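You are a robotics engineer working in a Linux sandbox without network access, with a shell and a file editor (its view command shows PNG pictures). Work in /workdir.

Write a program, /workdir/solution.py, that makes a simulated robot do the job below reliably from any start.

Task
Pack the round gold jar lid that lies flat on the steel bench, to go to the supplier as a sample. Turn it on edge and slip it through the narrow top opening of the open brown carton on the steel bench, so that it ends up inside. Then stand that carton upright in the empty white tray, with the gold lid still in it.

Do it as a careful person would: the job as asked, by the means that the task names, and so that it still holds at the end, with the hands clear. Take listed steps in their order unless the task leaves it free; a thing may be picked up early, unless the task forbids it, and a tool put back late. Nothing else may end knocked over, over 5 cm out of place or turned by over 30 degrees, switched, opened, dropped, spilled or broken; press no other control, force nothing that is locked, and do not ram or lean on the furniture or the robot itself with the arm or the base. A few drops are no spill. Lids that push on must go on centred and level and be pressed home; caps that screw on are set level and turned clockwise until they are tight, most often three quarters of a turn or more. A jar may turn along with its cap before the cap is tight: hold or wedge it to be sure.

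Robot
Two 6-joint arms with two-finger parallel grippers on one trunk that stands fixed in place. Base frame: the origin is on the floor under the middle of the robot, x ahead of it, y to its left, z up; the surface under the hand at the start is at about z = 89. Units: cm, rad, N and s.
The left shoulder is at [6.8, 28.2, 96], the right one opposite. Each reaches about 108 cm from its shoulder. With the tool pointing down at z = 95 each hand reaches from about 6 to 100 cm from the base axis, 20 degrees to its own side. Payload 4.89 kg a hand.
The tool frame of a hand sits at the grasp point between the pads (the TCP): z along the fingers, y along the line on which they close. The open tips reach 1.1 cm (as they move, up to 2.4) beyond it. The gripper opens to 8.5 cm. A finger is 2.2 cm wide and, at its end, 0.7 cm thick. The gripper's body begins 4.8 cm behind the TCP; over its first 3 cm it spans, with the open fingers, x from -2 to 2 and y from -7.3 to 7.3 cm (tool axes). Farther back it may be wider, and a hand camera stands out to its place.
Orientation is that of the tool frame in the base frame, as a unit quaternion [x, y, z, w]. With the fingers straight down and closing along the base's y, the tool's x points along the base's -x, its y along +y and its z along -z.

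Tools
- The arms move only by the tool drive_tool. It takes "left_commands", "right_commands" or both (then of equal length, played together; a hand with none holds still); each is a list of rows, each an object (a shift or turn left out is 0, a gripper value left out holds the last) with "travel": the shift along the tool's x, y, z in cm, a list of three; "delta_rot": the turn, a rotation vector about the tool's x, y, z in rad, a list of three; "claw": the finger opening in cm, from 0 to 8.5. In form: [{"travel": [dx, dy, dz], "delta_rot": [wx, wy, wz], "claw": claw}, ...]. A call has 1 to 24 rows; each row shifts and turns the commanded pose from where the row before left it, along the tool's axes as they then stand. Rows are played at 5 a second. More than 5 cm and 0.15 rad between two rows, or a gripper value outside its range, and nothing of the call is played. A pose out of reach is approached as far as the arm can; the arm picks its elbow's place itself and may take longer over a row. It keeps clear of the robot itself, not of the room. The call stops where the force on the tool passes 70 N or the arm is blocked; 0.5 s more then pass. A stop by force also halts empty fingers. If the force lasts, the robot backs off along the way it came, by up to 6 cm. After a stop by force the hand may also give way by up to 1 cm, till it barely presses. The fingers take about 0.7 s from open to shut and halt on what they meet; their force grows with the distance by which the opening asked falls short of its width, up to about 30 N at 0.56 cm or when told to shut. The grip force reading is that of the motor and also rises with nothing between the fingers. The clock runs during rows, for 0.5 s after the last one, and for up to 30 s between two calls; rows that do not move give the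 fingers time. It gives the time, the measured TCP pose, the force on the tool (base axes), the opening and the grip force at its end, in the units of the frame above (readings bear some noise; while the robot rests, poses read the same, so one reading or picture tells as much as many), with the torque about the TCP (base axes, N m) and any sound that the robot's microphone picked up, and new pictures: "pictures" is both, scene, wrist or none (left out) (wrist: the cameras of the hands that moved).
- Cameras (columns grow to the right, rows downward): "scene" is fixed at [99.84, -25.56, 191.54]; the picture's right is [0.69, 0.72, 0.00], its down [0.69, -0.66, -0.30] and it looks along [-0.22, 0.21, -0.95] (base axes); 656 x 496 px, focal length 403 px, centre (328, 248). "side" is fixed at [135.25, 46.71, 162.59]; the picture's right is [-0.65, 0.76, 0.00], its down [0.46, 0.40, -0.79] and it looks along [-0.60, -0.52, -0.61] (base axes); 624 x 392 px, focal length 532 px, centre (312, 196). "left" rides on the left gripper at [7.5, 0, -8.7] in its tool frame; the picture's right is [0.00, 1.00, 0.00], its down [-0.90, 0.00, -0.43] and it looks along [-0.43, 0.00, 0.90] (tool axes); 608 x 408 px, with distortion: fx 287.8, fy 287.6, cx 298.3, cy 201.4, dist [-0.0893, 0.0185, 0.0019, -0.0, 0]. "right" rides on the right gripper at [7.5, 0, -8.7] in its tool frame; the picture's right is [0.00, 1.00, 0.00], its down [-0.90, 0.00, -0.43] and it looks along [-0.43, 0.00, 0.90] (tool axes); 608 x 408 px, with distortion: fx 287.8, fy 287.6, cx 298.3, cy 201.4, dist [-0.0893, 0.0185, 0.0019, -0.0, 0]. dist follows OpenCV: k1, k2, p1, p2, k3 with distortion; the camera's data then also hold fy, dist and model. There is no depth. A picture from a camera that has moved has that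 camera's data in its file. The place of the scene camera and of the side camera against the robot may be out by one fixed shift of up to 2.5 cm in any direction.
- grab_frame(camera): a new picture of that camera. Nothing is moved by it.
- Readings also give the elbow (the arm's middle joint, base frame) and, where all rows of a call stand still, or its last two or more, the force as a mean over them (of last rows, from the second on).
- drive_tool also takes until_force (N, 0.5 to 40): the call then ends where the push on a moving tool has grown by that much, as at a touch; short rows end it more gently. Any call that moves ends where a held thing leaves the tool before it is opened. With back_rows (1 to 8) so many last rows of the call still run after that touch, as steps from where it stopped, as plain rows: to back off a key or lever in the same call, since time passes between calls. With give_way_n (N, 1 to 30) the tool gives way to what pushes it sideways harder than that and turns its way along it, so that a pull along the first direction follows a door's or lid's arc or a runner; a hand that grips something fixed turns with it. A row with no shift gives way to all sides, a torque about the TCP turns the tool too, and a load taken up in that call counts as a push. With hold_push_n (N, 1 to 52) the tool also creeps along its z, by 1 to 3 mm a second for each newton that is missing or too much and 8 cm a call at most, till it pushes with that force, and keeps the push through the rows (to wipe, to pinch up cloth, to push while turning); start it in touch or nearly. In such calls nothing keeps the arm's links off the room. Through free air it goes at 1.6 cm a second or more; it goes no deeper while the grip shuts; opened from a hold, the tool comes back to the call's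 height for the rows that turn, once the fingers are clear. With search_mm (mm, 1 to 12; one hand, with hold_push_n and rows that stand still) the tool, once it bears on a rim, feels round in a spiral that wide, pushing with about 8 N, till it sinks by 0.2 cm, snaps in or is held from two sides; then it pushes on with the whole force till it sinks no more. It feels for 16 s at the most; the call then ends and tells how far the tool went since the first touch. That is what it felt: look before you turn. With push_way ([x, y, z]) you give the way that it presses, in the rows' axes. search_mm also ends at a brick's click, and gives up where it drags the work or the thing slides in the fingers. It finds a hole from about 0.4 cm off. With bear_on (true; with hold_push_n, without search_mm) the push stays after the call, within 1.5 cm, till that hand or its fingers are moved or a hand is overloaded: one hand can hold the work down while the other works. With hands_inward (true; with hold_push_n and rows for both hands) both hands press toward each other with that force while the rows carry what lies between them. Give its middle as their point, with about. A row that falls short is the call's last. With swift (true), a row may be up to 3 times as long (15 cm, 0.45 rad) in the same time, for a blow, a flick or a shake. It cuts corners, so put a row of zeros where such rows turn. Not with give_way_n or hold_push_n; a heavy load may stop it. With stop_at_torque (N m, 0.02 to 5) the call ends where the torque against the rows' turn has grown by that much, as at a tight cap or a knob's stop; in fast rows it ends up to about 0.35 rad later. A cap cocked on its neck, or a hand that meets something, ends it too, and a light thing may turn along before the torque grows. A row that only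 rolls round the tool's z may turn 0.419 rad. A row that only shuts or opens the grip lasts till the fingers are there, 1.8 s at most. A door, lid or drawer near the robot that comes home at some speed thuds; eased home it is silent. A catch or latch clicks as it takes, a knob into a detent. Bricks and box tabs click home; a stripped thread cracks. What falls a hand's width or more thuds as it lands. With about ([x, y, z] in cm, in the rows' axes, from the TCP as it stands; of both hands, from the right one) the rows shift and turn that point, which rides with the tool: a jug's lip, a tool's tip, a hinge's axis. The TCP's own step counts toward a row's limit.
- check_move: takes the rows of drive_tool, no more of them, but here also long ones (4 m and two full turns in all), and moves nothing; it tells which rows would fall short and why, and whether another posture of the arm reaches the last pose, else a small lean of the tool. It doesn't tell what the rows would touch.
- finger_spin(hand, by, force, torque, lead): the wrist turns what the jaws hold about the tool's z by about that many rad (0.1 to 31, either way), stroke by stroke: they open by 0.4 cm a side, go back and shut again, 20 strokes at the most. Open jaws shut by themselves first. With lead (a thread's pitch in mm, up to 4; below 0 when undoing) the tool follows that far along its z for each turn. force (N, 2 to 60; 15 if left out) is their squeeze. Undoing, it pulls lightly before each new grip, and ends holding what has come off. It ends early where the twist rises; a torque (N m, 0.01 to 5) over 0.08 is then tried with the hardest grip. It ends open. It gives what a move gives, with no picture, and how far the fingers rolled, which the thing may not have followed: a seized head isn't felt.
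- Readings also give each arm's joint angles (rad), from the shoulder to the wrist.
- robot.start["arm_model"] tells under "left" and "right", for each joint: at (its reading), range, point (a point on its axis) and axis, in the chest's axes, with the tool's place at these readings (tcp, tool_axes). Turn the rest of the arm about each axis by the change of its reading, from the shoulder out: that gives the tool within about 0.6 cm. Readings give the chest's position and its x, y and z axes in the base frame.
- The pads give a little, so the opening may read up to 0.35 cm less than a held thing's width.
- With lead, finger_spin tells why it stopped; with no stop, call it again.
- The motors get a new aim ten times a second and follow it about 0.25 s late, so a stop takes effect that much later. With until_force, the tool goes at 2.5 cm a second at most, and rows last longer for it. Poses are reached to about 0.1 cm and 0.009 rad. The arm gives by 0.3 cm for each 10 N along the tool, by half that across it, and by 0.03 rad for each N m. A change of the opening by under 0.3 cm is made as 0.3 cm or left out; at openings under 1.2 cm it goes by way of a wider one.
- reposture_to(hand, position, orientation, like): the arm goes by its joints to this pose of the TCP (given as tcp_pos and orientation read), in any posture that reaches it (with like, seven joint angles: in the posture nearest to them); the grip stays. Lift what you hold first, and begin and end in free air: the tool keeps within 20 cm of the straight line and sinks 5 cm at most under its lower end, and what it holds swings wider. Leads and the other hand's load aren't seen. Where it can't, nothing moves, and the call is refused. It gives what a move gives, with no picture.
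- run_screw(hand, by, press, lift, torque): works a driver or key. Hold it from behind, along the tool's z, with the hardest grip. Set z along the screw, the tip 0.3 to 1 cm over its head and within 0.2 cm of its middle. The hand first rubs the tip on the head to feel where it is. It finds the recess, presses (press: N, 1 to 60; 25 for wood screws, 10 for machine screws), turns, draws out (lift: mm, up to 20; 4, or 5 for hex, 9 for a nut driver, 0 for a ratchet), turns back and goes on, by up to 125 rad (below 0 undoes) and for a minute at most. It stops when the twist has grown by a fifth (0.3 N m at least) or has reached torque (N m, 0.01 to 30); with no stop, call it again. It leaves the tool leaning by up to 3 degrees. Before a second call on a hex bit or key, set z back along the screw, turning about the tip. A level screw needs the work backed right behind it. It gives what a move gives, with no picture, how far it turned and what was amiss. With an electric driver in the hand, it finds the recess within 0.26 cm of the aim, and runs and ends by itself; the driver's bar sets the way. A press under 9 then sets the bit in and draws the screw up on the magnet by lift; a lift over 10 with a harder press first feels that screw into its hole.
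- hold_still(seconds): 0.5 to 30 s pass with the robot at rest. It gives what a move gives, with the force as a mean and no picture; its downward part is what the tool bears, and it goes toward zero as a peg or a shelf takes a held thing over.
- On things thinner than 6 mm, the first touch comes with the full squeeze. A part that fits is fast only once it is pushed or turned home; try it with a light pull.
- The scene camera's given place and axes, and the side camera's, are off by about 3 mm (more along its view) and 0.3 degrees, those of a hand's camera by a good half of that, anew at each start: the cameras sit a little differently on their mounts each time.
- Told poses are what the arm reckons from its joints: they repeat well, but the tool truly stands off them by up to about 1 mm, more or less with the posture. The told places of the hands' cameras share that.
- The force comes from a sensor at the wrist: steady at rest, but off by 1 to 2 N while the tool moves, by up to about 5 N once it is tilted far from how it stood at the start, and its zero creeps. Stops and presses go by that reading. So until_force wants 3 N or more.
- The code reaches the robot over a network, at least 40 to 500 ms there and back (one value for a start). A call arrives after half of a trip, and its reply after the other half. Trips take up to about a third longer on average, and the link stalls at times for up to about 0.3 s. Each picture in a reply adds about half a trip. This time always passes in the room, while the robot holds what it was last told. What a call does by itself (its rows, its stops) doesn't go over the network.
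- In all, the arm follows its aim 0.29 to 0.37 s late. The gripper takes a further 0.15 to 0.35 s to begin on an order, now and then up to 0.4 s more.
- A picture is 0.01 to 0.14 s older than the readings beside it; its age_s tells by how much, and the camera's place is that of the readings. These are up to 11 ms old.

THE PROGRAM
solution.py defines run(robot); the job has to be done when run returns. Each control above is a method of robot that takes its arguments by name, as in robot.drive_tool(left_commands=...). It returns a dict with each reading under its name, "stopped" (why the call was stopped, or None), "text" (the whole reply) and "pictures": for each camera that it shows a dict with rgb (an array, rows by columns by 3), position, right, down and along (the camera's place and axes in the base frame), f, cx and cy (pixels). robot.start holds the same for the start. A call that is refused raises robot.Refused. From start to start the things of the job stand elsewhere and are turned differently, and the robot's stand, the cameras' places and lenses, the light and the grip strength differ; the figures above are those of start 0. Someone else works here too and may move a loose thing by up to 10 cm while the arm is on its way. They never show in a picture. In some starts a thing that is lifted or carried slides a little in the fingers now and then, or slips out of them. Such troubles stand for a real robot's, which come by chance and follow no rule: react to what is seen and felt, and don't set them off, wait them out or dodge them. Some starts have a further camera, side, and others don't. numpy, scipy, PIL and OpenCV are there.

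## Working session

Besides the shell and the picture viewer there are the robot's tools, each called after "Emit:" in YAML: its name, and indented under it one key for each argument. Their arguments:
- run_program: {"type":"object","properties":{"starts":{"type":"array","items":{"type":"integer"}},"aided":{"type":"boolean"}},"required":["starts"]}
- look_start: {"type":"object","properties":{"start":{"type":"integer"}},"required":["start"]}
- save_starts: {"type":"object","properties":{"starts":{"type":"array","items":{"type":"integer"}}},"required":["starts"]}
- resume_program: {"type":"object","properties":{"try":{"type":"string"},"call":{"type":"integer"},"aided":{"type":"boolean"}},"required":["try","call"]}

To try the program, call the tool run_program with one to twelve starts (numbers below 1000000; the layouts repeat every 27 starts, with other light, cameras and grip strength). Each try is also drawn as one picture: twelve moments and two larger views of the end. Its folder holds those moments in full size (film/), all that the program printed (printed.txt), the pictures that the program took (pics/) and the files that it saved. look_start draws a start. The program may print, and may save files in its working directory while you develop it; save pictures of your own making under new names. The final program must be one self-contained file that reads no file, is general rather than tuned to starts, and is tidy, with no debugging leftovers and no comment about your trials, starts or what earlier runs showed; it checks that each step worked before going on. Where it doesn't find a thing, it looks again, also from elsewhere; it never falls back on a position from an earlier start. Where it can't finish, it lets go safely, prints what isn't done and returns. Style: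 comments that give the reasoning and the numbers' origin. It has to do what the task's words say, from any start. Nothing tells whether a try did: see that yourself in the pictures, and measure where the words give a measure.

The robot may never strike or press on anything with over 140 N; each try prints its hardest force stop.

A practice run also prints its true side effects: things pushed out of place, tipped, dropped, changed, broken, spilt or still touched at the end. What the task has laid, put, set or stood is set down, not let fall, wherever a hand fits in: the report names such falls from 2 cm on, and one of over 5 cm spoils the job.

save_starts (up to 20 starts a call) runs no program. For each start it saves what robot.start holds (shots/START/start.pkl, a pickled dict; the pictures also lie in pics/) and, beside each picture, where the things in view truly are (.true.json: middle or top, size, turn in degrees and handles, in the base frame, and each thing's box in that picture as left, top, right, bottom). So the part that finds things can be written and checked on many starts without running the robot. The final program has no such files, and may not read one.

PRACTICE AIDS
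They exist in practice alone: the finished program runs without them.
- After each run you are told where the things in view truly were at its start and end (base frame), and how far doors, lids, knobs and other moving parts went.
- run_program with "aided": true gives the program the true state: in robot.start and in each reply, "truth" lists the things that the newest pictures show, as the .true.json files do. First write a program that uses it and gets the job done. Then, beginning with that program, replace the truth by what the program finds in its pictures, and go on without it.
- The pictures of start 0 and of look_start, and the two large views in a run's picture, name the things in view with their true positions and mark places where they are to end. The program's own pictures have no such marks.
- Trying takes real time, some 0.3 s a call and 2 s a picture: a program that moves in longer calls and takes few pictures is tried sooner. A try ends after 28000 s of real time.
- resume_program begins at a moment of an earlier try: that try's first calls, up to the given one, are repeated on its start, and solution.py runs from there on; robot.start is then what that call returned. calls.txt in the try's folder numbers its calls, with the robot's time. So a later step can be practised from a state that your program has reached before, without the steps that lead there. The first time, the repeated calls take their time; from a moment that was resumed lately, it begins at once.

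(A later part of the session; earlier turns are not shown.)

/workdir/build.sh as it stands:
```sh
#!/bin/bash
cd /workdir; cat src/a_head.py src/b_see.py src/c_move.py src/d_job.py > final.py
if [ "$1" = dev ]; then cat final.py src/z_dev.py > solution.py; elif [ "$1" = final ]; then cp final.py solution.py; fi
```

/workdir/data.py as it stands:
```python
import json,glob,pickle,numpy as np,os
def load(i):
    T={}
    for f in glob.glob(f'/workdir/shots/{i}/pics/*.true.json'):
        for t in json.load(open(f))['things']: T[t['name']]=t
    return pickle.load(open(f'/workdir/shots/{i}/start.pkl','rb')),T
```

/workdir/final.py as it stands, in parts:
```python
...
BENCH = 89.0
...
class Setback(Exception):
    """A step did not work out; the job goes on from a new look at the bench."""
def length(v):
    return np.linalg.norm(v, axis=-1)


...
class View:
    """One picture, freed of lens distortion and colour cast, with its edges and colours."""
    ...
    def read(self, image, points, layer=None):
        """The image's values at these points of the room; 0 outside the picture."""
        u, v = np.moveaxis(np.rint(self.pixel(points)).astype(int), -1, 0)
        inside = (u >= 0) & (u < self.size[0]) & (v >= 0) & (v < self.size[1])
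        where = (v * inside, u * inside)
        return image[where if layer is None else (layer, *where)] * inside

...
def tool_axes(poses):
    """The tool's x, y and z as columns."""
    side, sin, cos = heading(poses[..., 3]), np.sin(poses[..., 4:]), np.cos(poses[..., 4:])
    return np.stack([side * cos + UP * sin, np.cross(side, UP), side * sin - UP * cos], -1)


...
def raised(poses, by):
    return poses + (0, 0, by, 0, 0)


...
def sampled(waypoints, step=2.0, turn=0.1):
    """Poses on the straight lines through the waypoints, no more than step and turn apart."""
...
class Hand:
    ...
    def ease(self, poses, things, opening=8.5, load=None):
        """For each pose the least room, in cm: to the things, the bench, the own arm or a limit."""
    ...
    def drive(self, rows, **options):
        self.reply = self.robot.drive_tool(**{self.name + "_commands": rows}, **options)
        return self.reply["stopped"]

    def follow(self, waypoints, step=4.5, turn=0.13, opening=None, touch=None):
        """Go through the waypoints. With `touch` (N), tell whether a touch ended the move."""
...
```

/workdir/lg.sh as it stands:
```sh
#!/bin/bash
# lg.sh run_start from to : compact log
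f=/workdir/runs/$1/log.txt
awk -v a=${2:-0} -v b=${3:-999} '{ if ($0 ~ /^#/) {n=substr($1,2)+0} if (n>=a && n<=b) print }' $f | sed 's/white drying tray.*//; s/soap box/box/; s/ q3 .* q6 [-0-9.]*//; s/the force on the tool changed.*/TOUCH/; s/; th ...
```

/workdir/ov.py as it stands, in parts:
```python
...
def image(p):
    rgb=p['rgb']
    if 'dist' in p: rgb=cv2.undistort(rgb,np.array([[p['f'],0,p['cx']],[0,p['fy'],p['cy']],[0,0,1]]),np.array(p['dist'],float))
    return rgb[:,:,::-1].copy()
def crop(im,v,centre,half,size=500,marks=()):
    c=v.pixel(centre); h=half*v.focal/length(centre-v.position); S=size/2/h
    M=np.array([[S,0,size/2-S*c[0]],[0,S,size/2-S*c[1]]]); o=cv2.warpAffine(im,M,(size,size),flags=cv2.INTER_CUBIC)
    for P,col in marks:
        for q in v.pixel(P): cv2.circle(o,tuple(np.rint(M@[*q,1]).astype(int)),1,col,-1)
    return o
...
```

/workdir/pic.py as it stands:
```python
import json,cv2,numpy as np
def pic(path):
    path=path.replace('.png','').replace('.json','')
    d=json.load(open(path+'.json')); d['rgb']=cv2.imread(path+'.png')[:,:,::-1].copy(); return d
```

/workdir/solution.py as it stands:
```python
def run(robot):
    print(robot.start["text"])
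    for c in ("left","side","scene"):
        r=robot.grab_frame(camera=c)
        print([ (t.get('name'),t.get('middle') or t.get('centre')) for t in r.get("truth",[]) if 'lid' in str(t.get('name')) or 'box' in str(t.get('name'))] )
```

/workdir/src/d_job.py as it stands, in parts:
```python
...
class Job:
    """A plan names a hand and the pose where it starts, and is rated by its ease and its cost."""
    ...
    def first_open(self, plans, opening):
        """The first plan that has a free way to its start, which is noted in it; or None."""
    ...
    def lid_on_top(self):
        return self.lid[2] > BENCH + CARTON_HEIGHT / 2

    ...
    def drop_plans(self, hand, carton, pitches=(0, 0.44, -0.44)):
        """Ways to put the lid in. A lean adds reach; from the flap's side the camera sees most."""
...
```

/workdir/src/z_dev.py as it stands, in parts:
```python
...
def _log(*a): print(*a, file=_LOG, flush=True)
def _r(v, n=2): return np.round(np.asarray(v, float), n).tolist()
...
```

Emit:
resume_program:
  try: "026_start366"
  call: 29
  aided: true

```text
start 366: the program ran to its end; ended at 56 s after 3 calls; force stops 0; side effects: mica/cap is still touched; picture: runs/027_start366/film.png
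truly, at the start (base frame, cm): lid middle [73.0, 20.0, 89.7], turned -90.0 degrees; box top [74.3, 3.0, 89.4], turned -98.0 degrees; soap box middle [74.3, 3.0, 94.0], turned -98.0 degrees; white drying tray top [86.3, -24.8, 89.4], turned 68.0 degrees; batch card middle [64.0, -36.0, 89.0], turned -87.0 degrees; soap box flap middle [77.7, 2.5, 100.7], turned to 135.0 degrees (shut 0.0, open 135.0); soap cutter handle middle [96.5, 50.0, 104.9], turned to 74.0 degrees (shut 0.0, open 74.0); eleventh wire peg middle [104.1, 35.1, 113.8], turned to -0.0 degrees (shut 0.0, open 360.0); ninth wire peg middle [104.1, 40.9, 113.8], turned to 0.0 degrees (shut 0.0, open 360.0); drying tray middle [86.3, -24.8, 90.1], turned 68.0 degrees
truly, at the end (base frame, cm): lid middle [74.7, 3.3, 101.3], turned 86.0 degrees; box top [74.7, -1.0, 89.4], turned -97.0 degrees; soap box middle [74.7, -1.0, 94.0], turned -97.0 degrees; white drying tray top [86.3, -24.8, 89.4], turned 68.0 degrees; soap box flap middle [78.2, -1.4, 100.7], turned to 135.0 degrees (shut 0.0, open 135.0); drying tray middle [86.3, -24.8, 90.1], turned 68.0 degrees; batch card middle [64.0, -36.0, 89.0], turned -87.0 degrees; soap loaf middle [112.9, 18.9, 93.9], turned 14.0 degrees; soap loaf middle [115.8, 9.6, 93.9], turned 14.0 degrees; eleventh wire peg middle [104.1, 35.1, 113.8], turned to -0.0 degrees (shut 0.0, open 360.0)
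truly, parts that move: soap box flap turns from 0 (shut) to 135 (open) degrees: 135 at the start, 135 to 135 on the way, 135 at the end; soap cutter handle turns from 0 (shut) to 74 (open) degrees: 74 at the start, 74 to 74 on the way, 74 at the end; eleventh wire peg turns from 0 (shut) to 360 (open) degrees: -0 at the start, -0 to -0 on the way, -0 at the end; ninth wire peg turns from 0 (shut) to 360 (open) degrees: 0 at the start, 0 to 0 on the way, 0 at the end; sixth wire peg turns from 0 (shut) to 360 (open) degrees: 0 at the start, 0 to 0 on the way, 0 at the end
time: 55.3
left_tcp_pos: [74.48, 3.28, 104.9]
left_orientation: [0.068, 0.998, 0.003, 0.0]
left_wrist_force: [-0.2, -0.4, -0.1]
left_moment: [0.05, -0.02, 0.01]
left_opening: 3.77
left_grasp_force: 0.1
left_joint angles: [0.344, 0.731, 0.0, 0.801, 1.532, 1.576, 0.208]
left_elbow: [32.48, 31.71, 127.6]
right_tcp_pos: [53.99, -44.95, 128.03]
right_orientation: [-0.268, 0.952, 0.041, 0.145]
right_wrist_force: [0.0, 0.5, -0.2]
right_moment: [-0.07, 0.0, -0.02]
right_opening: 8.51
right_grasp_force: 0.1
right_joint angles: [-0.48, -0.168, 0.0, 1.436, 1.428, 1.314, -1.009]
right_elbow: [0.1, -38.12, 137.9]
left joints allow a turn about the tool's z of: [3.142, -2.793]
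chest position: [0.02, 0.0, 95.99]
chest axes: [[1.0, -0.0001, 0.0], [0.0001, 1.0, 0.0001], [0.0, -0.0001, 1.0]]
stopped in row 19 (left hand): the held thing left the tool; the commanded pose is now the measured one
[('lid', [74.7, 3.2, 101.3]), ('box', None), ('soap box', [74.7, -1.0, 94.0]), ('soap box flap', [78.2, -1.4, 100.7])]
[('lid', [74.7, 3.3, 101.3]), ('box', None), ('soap box', [74.7, -1.0, 94.0]), ('soap box flap', [78.2, -1.4, 100.7])]
[('lid', [74.7, 3.3, 101.3]), ('box', None), ('soap box', [74.7, -1.0, 94.0]), ('soap box flap', [78.2, -1.4, 100.7])]
```

```bash
cd /workdir && cat t_ev.py; python3 t_ev.py '0[12][0-9]_*' 2>/dev/null | grep -o '^[0-9_a-z]* \|OUT#[0-9]* +[0-9]*s h[0-9]* d[-0-9.a-z?]*' | tr '\n' ' ' | sed 's/ \(0[0-9][0-9]_\)/\n\1/g' | grep OUT; cat src/y_drop.py
```

```text
import sys,glob,re,os,numpy as np
for run in sorted(glob.glob('runs/'+sys.argv[1])):
    if not os.path.exists(run+'/log.txt'): continue
    L=open(run+'/log.txt').read().split('\n'); out=[]; held=None; kind='low'; prev=None; lastp=None
    for i,l in enumerate(L):
        if 'find_lid_on_edge [' in l: kind='DEEP'
        if 'find_lid_on_edge None' in l: out.append('toppled')
        if l.startswith('>> take the lid'): kind='low'
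        if l.startswith('>> shift the lid'): kind='top'
        m=re.search(r'find_held_lid (\[.*\]) up (\S+)',l)
        if m and held and (abs(float(m[2]))>33 or np.linalg.norm(eval(m[1]))>1): held['n']+=f' moved{m[1]}{m[2]}'
        m=re.match(r'#(\d+) t(\S+) (\w+) n\d+ p(\[.*?\]) o(\S+) g(\S+)',l)
        if not m: continue
        t,p,o,g=float(m[2]),eval(m[4]),float(m[5]),float(m[6])
        h=abs(o-4.7)<.3 and g>5
        if h and not held: held=dict(t=t,o=o,g=g,n='',k=kind,lo=o,gl=g)
        elif h: held['lo']=o; held['gl']=g
        elif held and m[3]==prev:
            s=f"{held['k']} o{held['o']} g{held['g']:.0f}"
            if abs(held['lo']-held['o'])>.02 or abs(held['gl']-held['g'])>2.5: s+=f">o{held['lo']} g{held['gl']:.0f}"
            s+=held['n']
            if o<4.4:
                nxt=next((re.search(r'find_lid (\[.*?\]|None)',x)[1] for x in L[i:] if re.search(r'find_lid (\[|N)',x)),'')
                d=np.linalg.norm(np.subtract(eval(nxt)[:2],p[:2])).round(0) if nxt.startswith('[') else nxt
                s+=f" OUT#{m[1]} +{t-held['t']:.0f}s h{p[2]-89:.0f} d{d}"
            out.append(s); held=None
        prev=m[3]
    print(run[5:].replace('start',''),' | '.join(out))
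010_117  OUT#18 +2s h5 d0.0 OUT#37 +2s h5 d0.0
010_118  OUT#27 +4s h15 d15.0 OUT#46 +4s h5 d4.0
011_203  OUT#26 +1s h9 d10.0
011_206  OUT#18 +3s h5 d3.0
015_223  OUT#32 +5s h19 d11.0 OUT#60 +5s h19 d7.0 OUT#103 +4s h6 d2.0
017_223  OUT#28 +4s h19 d10.0
018_300  OUT#52 +31s h15 d4.0 OUT#83 +1s h8 d6.0 OUT#107 +2s h5 d2.0 OUT#137 +4s h19 d10.0 OUT#157 +2s h5 d1.0
018_310  OUT#28 +4s h19 d4.0
018_311  OUT#141 +1s h8 d5.0
019_300  OUT#69 +6s h19 d
019_311  OUT#53 +1s h9 d5.0 OUT#85 +4s h14 d5.0 OUT#106 +2s h5 d4.0
020_203  OUT#30 +6s h19 d9.0
020_223  OUT#28 +5s h15 d5.0
020_300  OUT#30 +6s h7 d3.0 OUT#88 +4s h7 d11.0
020_326  OUT#20 +3s h5 d2.0 OUT#49 +2s h7 d0.0 OUT#79 +4s h8 d4.0
020_327  OUT#66 +8s h19 d
022_12  OUT#29 +2s h7 d7.0
025_12  OUT#33 +4s h7 d2.0
025_9  OUT#83 +6s h16 d14.0 OUT#136 +6s h19 d6.0 OUT#156 +6s h6 d5.0 


# ---- development experiment: let the lid go near the mouth, then carry on as usual
_put = Job.put_lid_in
_K = [0]
def _put2(s, hand):
    _K[0] += 1
    if _K[0] > 3:
        return _put(s, hand)
    rng = np.random.default_rng(int(abs(s.carton.mouth[:2]).sum() * 1000) + _K[0])
    plan = s.begin(s.drop_plans(hand, s.carton, [hand.load.upright]), None, 'test drop')
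    s.see_lid_and_carton(hand)
    for _ in range(50):
        along, across, h = rng.uniform(-3, 3), rng.uniform(-2, 2), rng.choice([3.6, 7])
        tilt = rng.choice([-1, 1]) * rng.uniform(0.3, 1.1)
        base = drop_pose(s.carton, plan.side, plan.pitch, hand.load)
        mid = base[:3] + tool_axes(base) @ hand.load.middle + h * UP + along * s.carton.axes[:, 0] + across * s.carton.back
        pose = pose_for(mid, hand.load.middle, base[3], base[4] + tilt)
        if hand.ease(sampled([plan.start, pose]), s.things(hand, s.carton), 6).min() > 0.8:
            break
    else:
        return _put(s, hand)
    hand.follow([pose], 2)
    _log(f'DROP along {along:.1f} across {across:.1f} h {h} tilt {np.degrees(tilt) * plan.side:.0f} mouth {_r(s.carton.mouth, 1)}')
    hand.let_go(6)
    hand.follow([raised(pose, 5)], 2)
    raise Setback('test drop')
Job.put_lid_in = _put2
```

```bash
cd /workdir && python3 - <<'E'
import cv2,numpy as np,glob
f=sorted(glob.glob('runs/027_start366/pics/*.png')); print(f)
ims=[cv2.imread([g for g in f if 'left' in g][-1])]
s=cv2.imread([g for g in f if 'side' in g][-1]); print(s.shape)
import json
from ov import *
p=pic([g for g in f if 'side' in g][-1]); v=View(p)
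ims.append(crop(image(p),v,np.array([74.7,2,100]),12,408))
cv2.imwrite('v/a.png',np.hstack(ims))
E
```

```text
['runs/027_start366/pics/038_left.png', 'runs/027_start366/pics/039_side.png', 'runs/027_start366/pics/040_scene.png']
(392, 624, 3)
```

View /workdir/v/a.png

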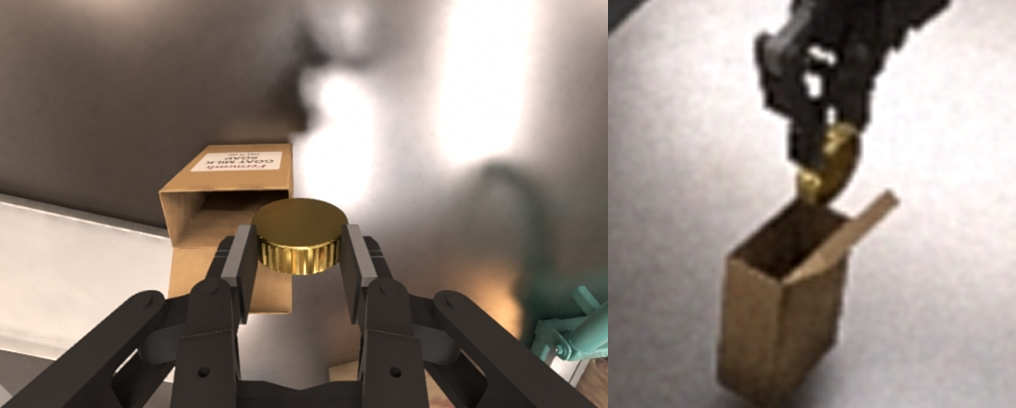

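```bash
cd /workdir && ./lg.sh 019_start300 60 72; echo; ./lg.sh 020_start327 58 68; python3 - <<'E'
from data import load
for i in range(27):
    t=load(i)[1]; print(i,'lid',t['lid']['centre'][:2],'box',t['soap box']['centre'][:2],t['soap box']['yaw'],'card x',t.get('batch card',{}).get('centre'))
E
```

```text
#60 t104.2 left n3 p[77.92, 24.8, 91.08] o4.67 g25.7 F[-1.0, -0.6, 0.2]   
#61 t108.5 left n18 p[78.41, 22.4, 94.03] o4.67 g25.1 F[-1.3, 0.0, -1.0]   
#62 t110.7 left n9 p[78.35, 22.43, 92.28] o4.67 g25.6 F[-1.5, -0.2, 0.5]  stopped in row 8 (left hand): TOUCH
#63 t112.4 left n3 p[78.35, 22.43, 92.28] o5.73 g0.1 F[-1.3, 0.3, -0.7]   
#64 t115.1 left n6 p[78.05, 23.81, 91.43] o5.73 g0.0 F[-0.4, 0.3, 0.5]   
#65 pic left
    find_lid_on_edge [78.1, 23.8, 89.0] shift 0.00 true 
#66 t117.0 left n1 p[78.13, 23.87, 91.61] o5.73 g0.1 F[0.2, 0.0, 0.0]   
#67 t119.3 left n3 p[78.13, 23.87, 91.63] o4.67 g25.7 F[0.1, 0.1, 0.1]   
#68 t120.6 left n3 p[78.04, 23.81, 97.54] o4.67 g26.3 F[0.4, -0.2, 0.2]   
>> put the lid in 2 ('left', 'side -1.0', 'pitch 0.0', 'ease 3.5')
#69 t125.2 left n24 p[65.97, 10.06, 108.34] o3.55 g0.1 F[-0.6, 0.1, 0.2] thud stopped in row 21 (left hand): the held thing left the tool
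!! SETBACK the lid is not between the fingers
#70 pic scene
    find_carton [61.44, 5.75, 99.0] y-121 f0.47 gold 0.00 
#71 t128.7 left n10 p[53.99, 44.99, 128.05] o3.84 g0.0 F[-0.2, -0.1, 0.1] thud, thud  
#72 pic scene

#58 t113.0 left n9 p[77.71, 23.36, 92.4] o4.68 g42.9 F[-0.7, -0.8, 1.3]  stopped in row 8 (left hand): TOUCH
#59 t114.6 left n3 p[77.71, 23.36, 92.4] o5.69 g0.0 F[-0.6, -0.7, 1.2]   
#60 t116.5 left n6 p[77.55, 24.71, 91.61] o5.69 g0.0 F[0.3, -0.3, 0.5]   
#61 pic left
    find_lid_on_edge [77.55, 24.45, 89.0] shift 0.30 true 
#62 t117.7 left n1 p[77.54, 24.42, 91.48] o5.69 g0.1 F[-0.1, 0.1, -0.1]   
#63 t120.0 left n3 p[77.52, 24.43, 91.5] o4.64 g43.2 F[-0.9, 0.4, 2.5]   
#64 t121.3 left n3 p[77.61, 24.52, 96.29] o4.64 g42.8 F[-0.2, -0.2, -1.0]   
>> put the lid in 2 ('left', 'side -1.0', 'pitch 0.0', 'ease 3.5')
#65 t126.8 left n24 p[71.59, 17.58, 108.25] o4.64 g43.1 F[-0.3, -0.1, -0.3]   
#66 t128.5 left n7 p[63.61, 8.22, 108.37] o3.56 g0.0 F[0.1, 0.0, -0.1] thud stopped in row 6 (left hand): the held thing left the tool
!! SETBACK the lid is not between the fingers
#67 pic scene
    find_carton [61.25, 6.14, 99.0] y-121 f0.52 gold 0.00 
#68 t131.8 left n10 p[53.96, 44.89, 128.03] o3.85 g0.0 F[-0.9, 0.6, 0.0] thud, thud, thud  
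0 lid [78.9, 20.0] box [84.3, 10.1] 89.0 card x [69.0, -36.0, 89.0]
1 lid [70.0, 21.9] box [53.8, 11.5] 84.0 card x [64.0, -31.0, 89.0]
2 lid [61.7, 15.0] box [59.1, 1.7] 94.0 card x [59.0, -41.0, 89.0]
3 lid [78.2, 25.0] box [62.1, 6.0] -122.0 card x [69.0, -31.0, 89.0]
4 lid [73.3, 15.0] box [77.4, -7.8] 41.0 card x [64.0, -41.0, 89.0]
5 lid [70.0, 27.3] box [63.3, 7.8] 20.0 card x [64.0, -36.0, 89.0]
6 lid [66.2, 20.0] box [72.2, 11.3] 57.0 card x [64.0, -36.0, 89.0]
7 lid [71.2, 20.0] box [65.1, -3.2] -89.0 card x [69.0, -36.0, 89.0]
8 lid [65.0, 25.8] box [48.6, 1.9] 101.0 card x [59.0, -36.0, 89.0]
9 lid [72.8, 25.0] box [71.2, -5.6] 135.0 card x [64.0, -31.0, 89.0]
10 lid [78.7, 20.0] box [56.9, 5.7] 122.0 card x [69.0, -36.0, 89.0]
11 lid [75.0, 18.6] box [77.2, -0.4] -5.0 card x [69.0, -41.0, 89.0]
12 lid [75.0, 20.4] box [58.4, -14.9] 87.0 card x [69.0, -41.0, 89.0]
13 lid [70.0, 26.4] box [54.5, 22.3] -40.0 card x [64.0, -36.0, 89.0]
14 lid [67.9, 20.0] box [48.9, 19.3] 108.0 card x [59.0, -36.0, 89.0]
15 lid [73.0, 20.0] box [74.3, 3.0] -98.0 card x [64.0, -36.0, 89.0]
16 lid [65.0, 26.4] box [46.9, 30.0] 125.0 card x None
17 lid [65.0, 32.1] box [63.5, 14.5] 124.0 card x [59.0, -31.0, 89.0]
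18 lid [70.0, 25.2] box [56.3, 32.2] -7.0 card x [64.0, -36.0, 89.0]
19 lid [70.0, 18.5] box [50.7, -15.4] 132.0 card x [64.0, -41.0, 89.0]
20 lid [70.0, 29.6] box [52.9, -0.7] -157.0 card x [64.0, -31.0, 89.0]
21 lid [75.0, 23.3] box [66.7, 27.7] -175.0 card x [69.0, -36.0, 89.0]
22 lid [61.8, 20.0] box [54.9, 1.5] 163.0 card x [59.0, -36.0, 89.0]
23 lid [65.0, 28.5] box [52.7, 29.0] -151.0 card x None
24 lid [65.0, 23.5] box [48.6, 20.6] -136.0 card x [59.0, -36.0, 89.0]
25 lid [75.0, 16.7] box [59.7, 5.5] -113.0 card x [69.0, -36.0, 89.0]
26 lid [74.3, 15.0] box [67.9, -15.6] 138.0 card x [64.0, -41.0, 89.0]
```

```bash
cd /workdir && cp -r src src_bak4 && cat > src/y_roll.py <<'E'

# ---- development experiment: let the lid go in flight, upright or slanted, and see where it ends
_put = Job.put_lid_in
_K = [0]; _LAST = [None]
_chk = Job.check_packed
def _chk2(s):
    try:
        r = _chk(s)
    except Setback as e:
        if _LAST[0] is not None and 'lid is not to be seen' in str(e):
            _log(f'RESULT {_LAST[0][0]} LOST'); raise SystemExit
        raise
    if _LAST[0] is not None:
        tag, p = _LAST[0]; _LAST[0] = None
        _log(f'RESULT {tag}', 'IN' if r else f"{'TOP' if s.lid_on_top() else 'EDGE' if s.lid_yaw is not None else 'flat'} d {length((s.lid - p)[:2]):.1f} at {_r(s.lid, 0)}")
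        if r or _K[0] >= 7: raise SystemExit
    return r
Job.check_packed = _chk2
def _put2(s, hand):
    _K[0] += 1
    rng = np.random.default_rng()
    plan = s.first_open(s.drop_plans(hand, s.carton, [hand.load.upright]), None)
    if plan is None: raise Setback('no plan')
    things = s.things(hand, s.carton)
    tilt = 0
    way = plan.way.copy()
    if rng.random() < 0.5:
        for t in rng.permutation([0.6, -0.6]):
            w = plan.way.copy(); w[1:, 4] += t
            if hand.ease(sampled(w), things, 4.7).min() > 0.8:
                way, tilt = w, t; break
    P = sampled(way, 2.5, 0.12)[1:]
    d = length((P[:, :3] - s.carton.mouth)[:, :2])
    ok = np.flatnonzero((P[:, 2] > BENCH + 13) & (d > 2.5))
    if not len(ok): ok = [len(P) - 2]
    i = int(rng.choice(ok)); j = max(i - 8, 0)
    if j: hand.follow([way[0], *P[:j]], 2.6, 0.13)
    rows, place, axes = [], hand.pose[:3], hand.axes
    for k, pose in enumerate(P[j:i + 2], j):
        rows.append({"travel": ((pose[:3] - place) @ axes).tolist(), "delta_rot": Rotation.from_matrix(axes.T @ tool_axes(pose)).as_rotvec().tolist()})
        if k == i: rows[-1]['claw'] = 5.5
        place, axes = pose[:3], tool_axes(pose)
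    hand.drive(rows); hand.drive([{'claw': 5.5}] * 12); hand.load = None
    v = P[i] - P[i - 1]; a = tool_axes(P[i])
    off = (P[i, :3] - s.carton.mouth) @ s.carton.axes
    _LAST[0] = (f"tilt {abs(tilt):.1f} off {_r(off, 1)} v_inplane {v[:3] @ a[:, 1]:.1f} v_up {v[2]:.1f}", P[i, :3].copy())
    hand.follow([raised(hand.pose, 4)], 2)
    s.setbacks -= 1
    raise Setback('test drop')
Job.put_lid_in = _put2
_run3 = run
def run(robot):
    try: _run3(robot)
    except SystemExit: pass
E
./build.sh dev && cat src/y_roll.py >> solution.py && python3 -c "import ast;ast.parse(open('solution.py').read())"
```

```text
(no output)
```

Emit:
run_program:
  starts: [3,15,9,7,25,10,12,26]

```text
start 3: the program ran to its end; ended at 108 s after 60 calls; force stops 0; side effects: mica/cap on the floor; picture: runs/028_start3/film.png
truly, at the start (base frame, cm): lid middle [78.2, 25.0, 89.7], turned -90.0 degrees; box top [62.1, 6.0, 89.4], turned -122.0 degrees; soap box middle [62.1, 6.0, 94.0], turned -122.0 degrees; white drying tray top [96.6, -27.7, 89.4], turned -41.0 degrees; soap box flap middle [65.1, 4.2, 100.7], turned to 135.0 degrees (shut 0.0, open 135.0); batch card middle [69.0, -31.0, 89.0], turned -87.0 degrees
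truly, at the end (base frame, cm): box top [62.1, 6.0, 89.4], turned -122.0 degrees; soap box middle [62.1, 6.0, 94.0], turned -122.0 degrees; white drying tray top [96.6, -27.7, 89.4], turned -41.0 degrees; batch card middle [69.0, -31.0, 89.0], turned -87.0 degrees; soap box flap middle [65.1, 4.2, 100.7], turned to 135.0 degrees (shut 0.0, open 135.0); drying tray middle [96.6, -27.7, 90.1], turned -41.0 degrees
truly, parts that move: soap box flap turns from 0 (shut) to 135 (open) degrees: 135 at the start, 135 to 135 on the way, 135 at the end; soap cutter handle turns from 0 (shut) to 74 (open) degrees: 74 at the start, 74 to 74 on the way, 74 at the end
Setback: test drop

start 15: the program ran to its end; ended at 522 s after 257 calls; force stops 0; side effects: none; picture: runs/028_start15/film.png
truly, at the start (base frame, cm): lid middle [73.0, 20.0, 89.7], turned -90.0 degrees; box top [74.3, 3.0, 89.4], turned -98.0 degrees; soap box middle [74.3, 3.0, 94.0], turned -98.0 degrees; white drying tray top [86.3, -24.8, 89.4], turned 68.0 degrees; batch card middle [64.0, -36.0, 89.0], turned -87.0 degrees; soap box flap middle [77.7, 2.5, 100.7], turned to 135.0 degrees (shut 0.0, open 135.0); drying tray middle [86.3, -24.8, 90.1], turned 68.0 degrees
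truly, at the end (base frame, cm): lid middle [75.0, 6.1, 89.7], turned -51.0 degrees; box top [82.1, 1.8, 89.4], turned -124.0 degrees; soap box middle [82.1, 1.8, 94.0], turned -124.0 degrees; white drying tray top [86.3, -24.8, 89.4], turned 68.0 degrees; soap box flap middle [85.0, -0.1, 100.7], turned to 135.0 degrees (shut 0.0, open 135.0); drying tray middle [86.3, -24.8, 90.1], turned 68.0 degrees; batch card middle [64.0, -36.0, 89.0], turned -87.0 degrees; soap loaf middle [115.8, 9.6, 93.9], turned 14.0 degrees; soap loaf middle [112.9, 18.9, 93.9], turned 14.0 degrees
truly, parts that move: soap box flap turns from 0 (shut) to 135 (open) degrees: 135 at the start, 135 to 135 on the way, 135 at the end; soap cutter handle turns from 0 (shut) to 74 (open) degrees: 74 at the start, 74 to 74 on the way, 74 at the end
Setback: test drop
Setback: test drop
Setback: test drop
Setback: test drop
Setback: test drop
Setback: test drop
Setback: test drop

start 9: the program ran to its end; ended at 512 s after 273 calls; force stops 0; side effects: none; picture: runs/028_start9/film.png
truly, at the start (base frame, cm): lid middle [72.8, 25.0, 89.7], turned -90.0 degrees; box top [71.2, -5.6, 89.4], turned 135.0 degrees; soap box middle [71.2, -5.6, 94.0], turned 135.0 degrees; white drying tray top [100.4, -31.2, 89.4], turned 0.0 degrees; soap box flap middle [68.7, -8.0, 100.7], turned to 135.0 degrees (shut 0.0, open 135.0); batch card middle [64.0, -31.0, 89.0], turned -87.0 degrees
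truly, at the end (base frame, cm): 
truly, parts that move: soap box flap turns from 0 (shut) to 135 (open) degrees: 135 at the start, 135 to 135.2 on the way, 135.2 at the end; soap cutter handle turns from 0 (shut) to 74 (open) degrees: 74 at the start, 74 to 74 on the way, 74 at the end; eleventh wire peg turns from 0 (shut) to 360 (open) degrees: -0 at the start, -0 to -0 on the way, -0 at the end; ninth wire peg turns from 0 (shut) to 360 (open) degrees: 0 at the start, 0 to 0 on the way, 0 at the end; sixth wire peg turns from 0 (shut) to 360 (open) degrees: 0 at the start, 0 to 0 on the way, 0 at the end; fifth wire peg turns from 0 (shut) to 360 (open) degrees: 0 at the start, 0 to 0 on the way, 0 at the end
Setback: test drop
Setback: test drop
Setback: test drop
Setback: test drop
Setback: test drop
Setback: test drop
Setback: test drop

start 7: the program ran to its end; ended at 574 s after 300 calls; force stops 0; side effects: mica/cap on the floor; picture: runs/028_start7/film.png
truly, at the start (base frame, cm): lid middle [71.2, 20.0, 89.7], turned -90.0 degrees; box top [65.1, -3.2, 89.4], turned -89.0 degrees; soap box middle [65.1, -3.2, 94.0], turned -89.0 degrees; white drying tray top [91.7, -21.5, 89.4], turned 122.0 degrees; soap box flap middle [68.6, -3.1, 100.7], turned to 135.0 degrees (shut 0.0, open 135.0); batch card middle [69.0, -36.0, 89.0], turned -87.0 degrees
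truly, at the end (base frame, cm): lid middle [41.6, 21.1, 0.7], turned -117.0 degrees; box top [65.1, -3.2, 89.4], turned -89.0 degrees; soap box middle [65.1, -3.2, 94.0], turned -89.0 degrees; white drying tray top [91.7, -21.5, 89.4], turned 122.0 degrees; batch card middle [69.0, -36.0, 89.0], turned -87.0 degrees
truly, parts that move: soap box flap turns from 0 (shut) to 135 (open) degrees: 135 at the start, 135 to 135 on the way, 135 at the end; soap cutter handle turns from 0 (shut) to 74 (open) degrees: 74 at the start, 74 to 74 on the way, 74 at the end; eleventh wire peg turns from 0 (shut) to 360 (open) degrees: -0 at the start, -0 to -0 on the way, -0 at the end; tenth wire peg turns from 0 (shut) to 360 (open) degrees: -0 at the start, -0 to -0 on the way, -0 at the end
Setback: test drop
Setback: test drop
Setback: the lid is not between the fingers
Setback: test drop
Setback: things are not where they should be to take the lid
Setback: things are not where they should be to take the lid
Setback: things are not where they should be to take the lid
Setback: things are not where they should be to take the lid
Setback: things are not where they should be to take the lid
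Setback: things are not where they should be to take the lid
Setback: things are not where they should be to take the lid
Setback: things are not where they should be to take the lid
Setback: things are not where they should be to take the lid
Setback: things are not where they should be to take the lid
Setback: things are not where they should be to take the lid
Setback: things are not where they should be to take the lid
Setback: things are not where they should be to take the lid
Not done: the lid is not in the carton, and the carton does not stand in the tray.

start 25: the program ran to its end; ended at 489 s after 251 calls; force stops 0; side effects: none; picture: runs/028_start25/film.png
truly, at the start (base frame, cm): lid middle [75.0, 16.7, 89.7], turned -90.0 degrees; box top [59.7, 5.5, 89.4], turned -113.0 degrees; soap box middle [59.7, 5.5, 94.0], turned -113.0 degrees; white drying tray top [96.6, -17.1, 89.4], turned 80.0 degrees; soap box flap middle [62.9, 4.1, 100.7], turned to 135.0 degrees (shut 0.0, open 135.0); batch card middle [69.0, -36.0, 89.0], turned -87.0 degrees; soap cutter handle middle [101.5, 50.0, 104.9], turned to 74.0 degrees (shut 0.0, open 74.0)
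truly, at the end (base frame, cm): box top [59.8, 5.0, 89.4], turned -113.0 degrees; soap box middle [59.8, 5.0, 94.0], turned -113.0 degrees; white drying tray top [96.6, -17.1, 89.4], turned 80.0 degrees; soap box flap middle [63.0, 3.6, 100.7], turned to 135.0 degrees (shut 0.0, open 135.0); batch card middle [69.0, -36.0, 89.0], turned -87.0 degrees; drying tray middle [96.6, -17.1, 90.1], turned 80.0 degrees
truly, parts that move: soap box flap turns from 0 (shut) to 135 (open) degrees: 135 at the start, 135 to 135 on the way, 135 at the end; soap cutter handle turns from 0 (shut) to 74 (open) degrees: 74 at the start, 74 to 74 on the way, 74 at the end; eleventh wire peg turns from 0 (shut) to 360 (open) degrees: -0 at the start, -0 to -0 on the way, -0 at the end
Setback: test drop
Setback: test drop
Setback: test drop
Setback: test drop
Setback: test drop
Setback: test drop
Setback: test drop

start 10: the program ran to its end; ended at 219 s after 110 calls; force stops 0; side effects: mica/cap on the floor; picture: runs/028_start10/film.png
truly, at the start (base frame, cm): lid middle [78.7, 20.0, 89.7], turned -90.0 degrees; box top [56.9, 5.7, 89.4], turned 122.0 degrees; soap box middle [56.9, 5.7, 94.0], turned 122.0 degrees; white drying tray top [99.6, -20.9, 89.4], turned -9.0 degrees; soap box flap middle [53.9, 3.9, 100.7], turned to 135.0 degrees (shut 0.0, open 135.0); batch card middle [69.0, -36.0, 89.0], turned -87.0 degrees
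truly, at the end (base frame, cm): box top [62.5, -0.6, 89.4], turned 124.0 degrees; soap box middle [62.5, -0.6, 94.0], turned 124.0 degrees; white drying tray top [99.6, -20.9, 89.4], turned -9.0 degrees; batch card middle [69.0, -36.0, 89.0], turned -87.0 degrees; soap box flap middle [59.7, -2.5, 100.7], turned to 135.0 degrees (shut 0.0, open 135.0); drying tray middle [99.6, -20.9, 90.1], turned -9.0 degrees
truly, parts that move: soap box flap turns from 0 (shut) to 135 (open) degrees: 135 at the start, 135 to 135 on the way, 135 at the end; eleventh wire peg turns from 0 (shut) to 360 (open) degrees: -0 at the start, -0 to -0 on the way, -0 at the end; tenth wire peg turns from 0 (shut) to 360 (open) degrees: -0 at the start, -0 to -0 on the way, -0 at the end; soap cutter handle turns from 0 (shut) to 74 (open) degrees: 74 at the start, 74 to 74 on the way, 74 at the end; ninth wire peg turns from 0 (shut) to 360 (open) degrees: 0 at the start, 0 to 0 on the way, 0 at the end; eighth wire peg turns from 0 (shut) to 360 (open) degrees: -0 at the start, -0 to -0 on the way, -0 at the end; seventh wire peg turns from 0 (shut) to 360 (open) degrees: -0 at the start, -0 to -0 on the way, -0 at the end; sixth wire peg turns from 0 (shut) to 360 (open) degrees: 0 at the start, 0 to 0 on the way, 0 at the end
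Setback: test drop
Setback: test drop

start 12: the program ran to its end; ended at 100 s after 60 calls; force stops 0; side effects: mica/cap on the floor; picture: runs/028_start12/film.png
truly, at the start (base frame, cm): lid middle [75.0, 20.4, 89.7], turned -90.0 degrees; box top [58.4, -14.9, 89.4], turned 87.0 degrees; soap box middle [58.4, -14.9, 94.0], turned 87.0 degrees; white drying tray top [82.4, -4.5, 89.4], turned 12.0 degrees; soap box flap middle [54.9, -14.7, 100.7], turned to 135.0 degrees (shut 0.0, open 135.0); batch card middle [69.0, -41.0, 89.0], turned -87.0 degrees; drying tray middle [82.4, -4.5, 90.1], turned 12.0 degrees
truly, at the end (base frame, cm): box top [58.4, -14.9, 89.4], turned 87.0 degrees; soap box middle [58.4, -14.9, 94.0], turned 87.0 degrees; white drying tray top [82.4, -4.5, 89.4], turned 12.0 degrees; soap box flap middle [54.9, -14.7, 100.7], turned to 135.0 degrees (shut 0.0, open 135.0); batch card middle [69.0, -41.0, 89.0], turned -87.0 degrees; drying tray middle [82.4, -4.5, 90.1], turned 12.0 degrees
truly, parts that move: soap box flap turns from 0 (shut) to 135 (open) degrees: 135 at the start, 135 to 135 on the way, 135 at the end; soap cutter handle turns from 0 (shut) to 74 (open) degrees: 74 at the start, 74 to 74 on the way, 74 at the end; eleventh wire peg turns from 0 (shut) to 360 (open) degrees: -0 at the start, -0 to -0 on the way, -0 at the end; tenth wire peg turns from 0 (shut) to 360 (open) degrees: -0 at the start, -0 to -0 on the way, -0 at the end; ninth wire peg turns from 0 (shut) to 360 (open) degrees: 0 at the start, 0 to 0 on the way, 0 at the end; eighth wire peg turns from 0 (shut) to 360 (open) degrees: -0 at the start, -0 to -0 on the way, -0 at the end; seventh wire peg turns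 from 0 (shut) to 360 (open) degrees: -0 at the start, -0 to -0 on the way, -0 at the end; sixth wire peg turns from 0 (shut) to 360 (open) degrees: 0 at the start, 0 to 0 on the way, 0 at the end
Setback: test drop

start 26: the program ran to its end; ended at 788 s after 432 calls; force stops 0; side effects: none; picture: runs/028_start26/film.png
truly, at the start (base frame, cm): lid middle [74.3, 15.0, 89.7], turned -90.0 degrees; box top [67.9, -15.6, 89.4], turned 138.0 degrees; soap box middle [67.9, -15.6, 94.0], turned 138.0 degrees; white drying tray top [98.5, -38.0, 89.4], turned -89.0 degrees; batch card middle [64.0, -41.0, 89.0], turned -87.0 degrees; soap box flap middle [65.6, -18.2, 100.7], turned to 135.0 degrees (shut 0.0, open 135.0)
truly, at the end (base frame, cm): lid middle [59.4, -11.7, 89.7], turned -53.0 degrees; box top [71.0, -24.0, 89.4], turned -136.0 degrees; soap box middle [71.0, -24.0, 94.0], turned -136.0 degrees; white drying tray top [98.5, -38.0, 89.4], turned -89.0 degrees; soap box flap middle [73.4, -26.5, 100.7], turned to 135.0 degrees (shut 0.0, open 135.0); batch card middle [64.0, -41.0, 89.0], turned -87.0 degrees; drying tray middle [98.5, -38.0, 90.1], turned -89.0 degrees
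truly, parts that move: soap box flap turns from 0 (shut) to 135 (open) degrees: 135 at the start, 135 to 135 on the way, 135 at the end; eleventh wire peg turns from 0 (shut) to 360 (open) degrees: -0 at the start, -0 to -0 on the way, -0 at the end; tenth wire peg turns from 0 (shut) to 360 (open) degrees: -0 at the start, -0 to -0 on the way, -0 at the end; soap cutter handle turns from 0 (shut) to 74 (open) degrees: 74 at the start, 74 to 74 on the way, 74 at the end; ninth wire peg turns from 0 (shut) to 360 (open) degrees: 0 at the start, 0 to 0 on the way, 0 at the end; eighth wire peg turns from 0 (shut) to 360 (open) degrees: -0 at the start, -0 to -0 on the way, -0 at the end
Setback: test drop
Setback: the lid is not between the fingers
Setback: test drop
Setback: test drop
Setback: the tray has been moved
Setback: the tray has been moved
Setback: the tray has been moved
Setback: the tray has been moved
Setback: the tray has been moved
Setback: the lid is not between the fingers
Setback: test drop
Setback: the lid is not between the fingers
Setback: test drop
Setback: test drop
```

```bash
cd /workdir && ls runs | tail -9 && for r in runs/028_*; do grep RESULT $r/log.txt | sed "s#^RESULT#${r:14}#"; done | sort -k3,3 -s
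```

```text
027_start366
028_start10
028_start12
028_start15
028_start25
028_start26
028_start3
028_start7
028_start9
15 tilt 0.0 off [-11.8, -2.4, 5.9] v_inplane 0.0 v_up 2.2 flat d 2.9 at [70.0, 15.0, 89.0]
15 tilt 0.0 off [-5.4, -5.8, 4.0] v_inplane 0.0 v_up 2.2 flat d 4.7 at [80.0, 10.0, 89.0]
15 tilt 0.0 off [-1.8, -3.5, 6.2] v_inplane -0.9 v_up 0.0 flat d 3.7 at [78.0, 9.0, 89.0]
15 tilt 0.0 off [-2.8, -2.8, 6.2] v_inplane -1.4 v_up 0.0 flat d 4.0 at [76.0, 6.0, 89.0]
25 tilt 0.0 off [-5.5, 3.3, 9.3] v_inplane -1.8 v_up 0.0 flat d 10.6 at [75.0, 13.0, 89.0]
25 tilt 0.0 off [-11.2, 10.0, 4.6] v_inplane 0.0 v_up 2.4 flat d 5.2 at [68.0, 13.0, 89.0]
26 tilt 0.0 off [1.4, -3.7, 5.9] v_inplane 0.7 v_up 0.0 flat d 4.6 at [68.0, -8.0, 89.0]
26 tilt 0.0 off [4.2, -6.8, 5.9] v_inplane 0.0 v_up 2.2 flat d 7.8 at [72.0, -1.0, 89.0]
26 tilt 0.0 off [3.1, -7.4, 5.9] v_inplane 0.0 v_up 2.1 flat d 6.8 at [75.0, -4.0, 89.0]
26 tilt 0.0 off [2.7, -3.0, 5.9] v_inplane -1.3 v_up 0.0 flat d 2.9 at [66.0, -14.0, 89.0]
3 tilt 0.0 off [-12.3, 2.0, 9.3] v_inplane -2.5 v_up 0.0 LOST
7 tilt 0.0 off [-12.0, 0.4, 5.9] v_inplane 0.0 v_up 2.1 flat d 2.9 at [68.0, 8.0, 89.0]
7 tilt 0.0 off [-14.4, 4.4, 9.3] v_inplane 0.0 v_up 2.4 EDGE d 17.8 at [52.0, 6.0, 89.0]
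9 tilt 0.0 off [2.7, -3.0, 5.9] v_inplane -1.3 v_up 0.0 flat d 16.5 at [55.0, 0.0, 89.0]
9 tilt 0.0 off [-0.2, 5.0, 9.3] v_inplane 0.1 v_up 0.0 flat d 2.2 at [70.0, -8.0, 89.0]
9 tilt 0.0 off [-0.3, 4.0, 9.3] v_inplane 0.2 v_up 0.0 flat d 1.5 at [71.0, -3.0, 89.0]
10 tilt 0.6 off [0.1, -6.0, 5.9] v_inplane -0.0 v_up 0.0 flat d 3.2 at [59.0, 10.0, 89.0]
10 tilt 0.6 off [6.2, -3.7, 5.9] v_inplane -2.1 v_up 0.0 LOST
12 tilt 0.6 off [11.2, -4.4, 3.8] v_inplane 0.0 v_up 2.1 LOST
15 tilt 0.6 off [-9.3, -2.6, 5.9] v_inplane -2.3 v_up 0.0 flat d 9.0 at [64.0, 12.0, 89.0]
15 tilt 0.6 off [-4.6, -6.5, 3.8] v_inplane 0.0 v_up 2.2 flat d 4.2 at [72.0, 9.0, 89.0]
15 tilt 0.6 off [-7.6, -6.4, 6.2] v_inplane 0.0 v_up 2.1 flat d 10.9 at [70.0, 17.0, 89.0]
25 tilt 0.6 off [-6.1, 1.9, 9.3] v_inplane -2.0 v_up 0.0 flat d 9.9 at [56.0, 16.0, 89.0]
25 tilt 0.6 off [-8.1, -5.2, 5.9] v_inplane -2.0 v_up 0.0 flat d 9.6 at [52.0, 22.0, 89.0]
25 tilt 0.6 off [-7.3, -6.9, 5.9] v_inplane 0.0 v_up 2.1 flat d 1.1 at [55.0, 14.0, 89.0]
25 tilt 0.6 off [-7.4, -6.7, 3.8] v_inplane 0.0 v_up 2.1 flat d 4.0 at [59.0, 12.0, 89.0]
25 tilt 0.6 off [-4.7, -1.1, 5.9] v_inplane -2.3 v_up 0.0 EDGE d 55.4 at [98.0, 51.0, 89.0]
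26 tilt 0.6 off [0.2, -3.9, 6.2] v_inplane 0.1 v_up 0.0 flat d 14.7 at [58.0, -11.0, 89.0]
26 tilt 0.6 off [-0.1, -4.0, 5.9] v_inplane -0.0 v_up 0.0 flat d 13.3 at [59.0, -12.0, 89.0]
7 tilt 0.6 off [-12.3, 3.6, 9.3] v_inplane -2.1 v_up 0.0 flat d 4.4 at [64.0, 11.0, 89.0]
9 tilt 0.6 off [13.9, 5.6, 4.5] v_inplane 0.0 v_up 2.4 flat d 13.6 at [48.0, -11.0, 89.0]
9 tilt 0.6 off [2.7, 3.9, 9.3] v_inplane -1.4 v_up 0.0 flat d 7.1 at [60.0, -8.0, 89.0]
9 tilt 0.6 off [-4.7, 5.5, 9.3] v_inplane 1.6 v_up 0.0 flat d 21.9 at [61.0, -24.0, 89.0]
9 tilt 0.6 off [-2.2, 9.7, 4.5] v_inplane 0.0 v_up 2.4 flat d 14.5 at [59.0, -19.0, 89.0]
```

```bash
cd /workdir && grep -n -B4 'tray has been moved' runs/028_start26/log.txt | grep -v '^--' | cut -c1-150 | sed 's/ q3.*//' | head -24; echo; grep find_tray runs/028_start26/log.txt | head -3; echo; grep -n 'find_lid \|find_standing\|SETBACK' runs/028_start7/log.txt | sed -n '14,34p' | cut -c1-110
```

```text
272-#170 pic right
273-    find_lid [73.85, -4.0, 89.0]  0.1s
274-#171 pic scene
275-    find_tray [100.6, -38.7, 91.1] y90  0.3s
276:!! SETBACK the tray has been moved
300-#186 pic right
301-    find_lid [73.85, -3.95, 89.0]  0.0s
302-#187 pic scene
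303-    find_tray [100.6, -38.7, 91.1] y90  0.4s
304:!! SETBACK the tray has been moved
327-#201 pic right
328-    find_lid [73.9, -3.95, 89.0]  0.1s
329-#202 pic scene
330-    find_tray [100.6, -38.7, 91.1] y90  0.3s
331:!! SETBACK the tray has been moved
355-#217 pic right
356-    find_lid [73.85, -3.95, 89.0]  0.1s
357-#218 pic scene
358-    find_tray [100.6, -38.7, 91.1] y90  0.4s
359:!! SETBACK the tray has been moved
382-#232 pic right
383-    find_lid [73.85, -3.95, 89.0]  0.0s
384-#233 pic scene
385-    find_tray [100.6, -38.7, 91.1] y90  0.3s

    find_tray [100.4, -38.7, 91.1] y91  1.8s
    find_tray [98.1, -38.0, 91.1] y91  0.1s
    find_tray [100.5, -38.8, 91.1] y90  0.2s

131:    find_lid [69.1, 8.55, 89.0]  0.0s
152:!! SETBACK the lid is not between the fingers
165:    find_lid [72.2, 7.0, 89.0]  0.5s
174:    find_lid [73.4, 7.55, 89.0]  0.0s
178:    find_lid [73.45, 7.65, 89.0]  0.0s
181:    find_lid [73.5, 7.65, 89.0]  0.0s
205:!! SETBACK test drop
216:    find_lid None 0.7s
217:    find_standing_lid [51.63, 6.48, 89.0] y4 0.2s
226:    find_lid None 0.0s
227:    find_standing_lid None 0.0s
228:!! SETBACK things are not where they should be to take the lid
241:    find_lid None 0.5s
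242:    find_standing_lid [51.61, 8.52, 89.0] y1 0.2s
251:    find_lid None 0.0s
252:    find_standing_lid None 0.0s
253:!! SETBACK things are not where they should be to take the lid
266:    find_lid None 0.5s
267:    find_standing_lid [51.65, 8.71, 89.0] y1 0.2s
275:    find_lid None 0.0s
276:    find_standing_lid None 0.0s
```

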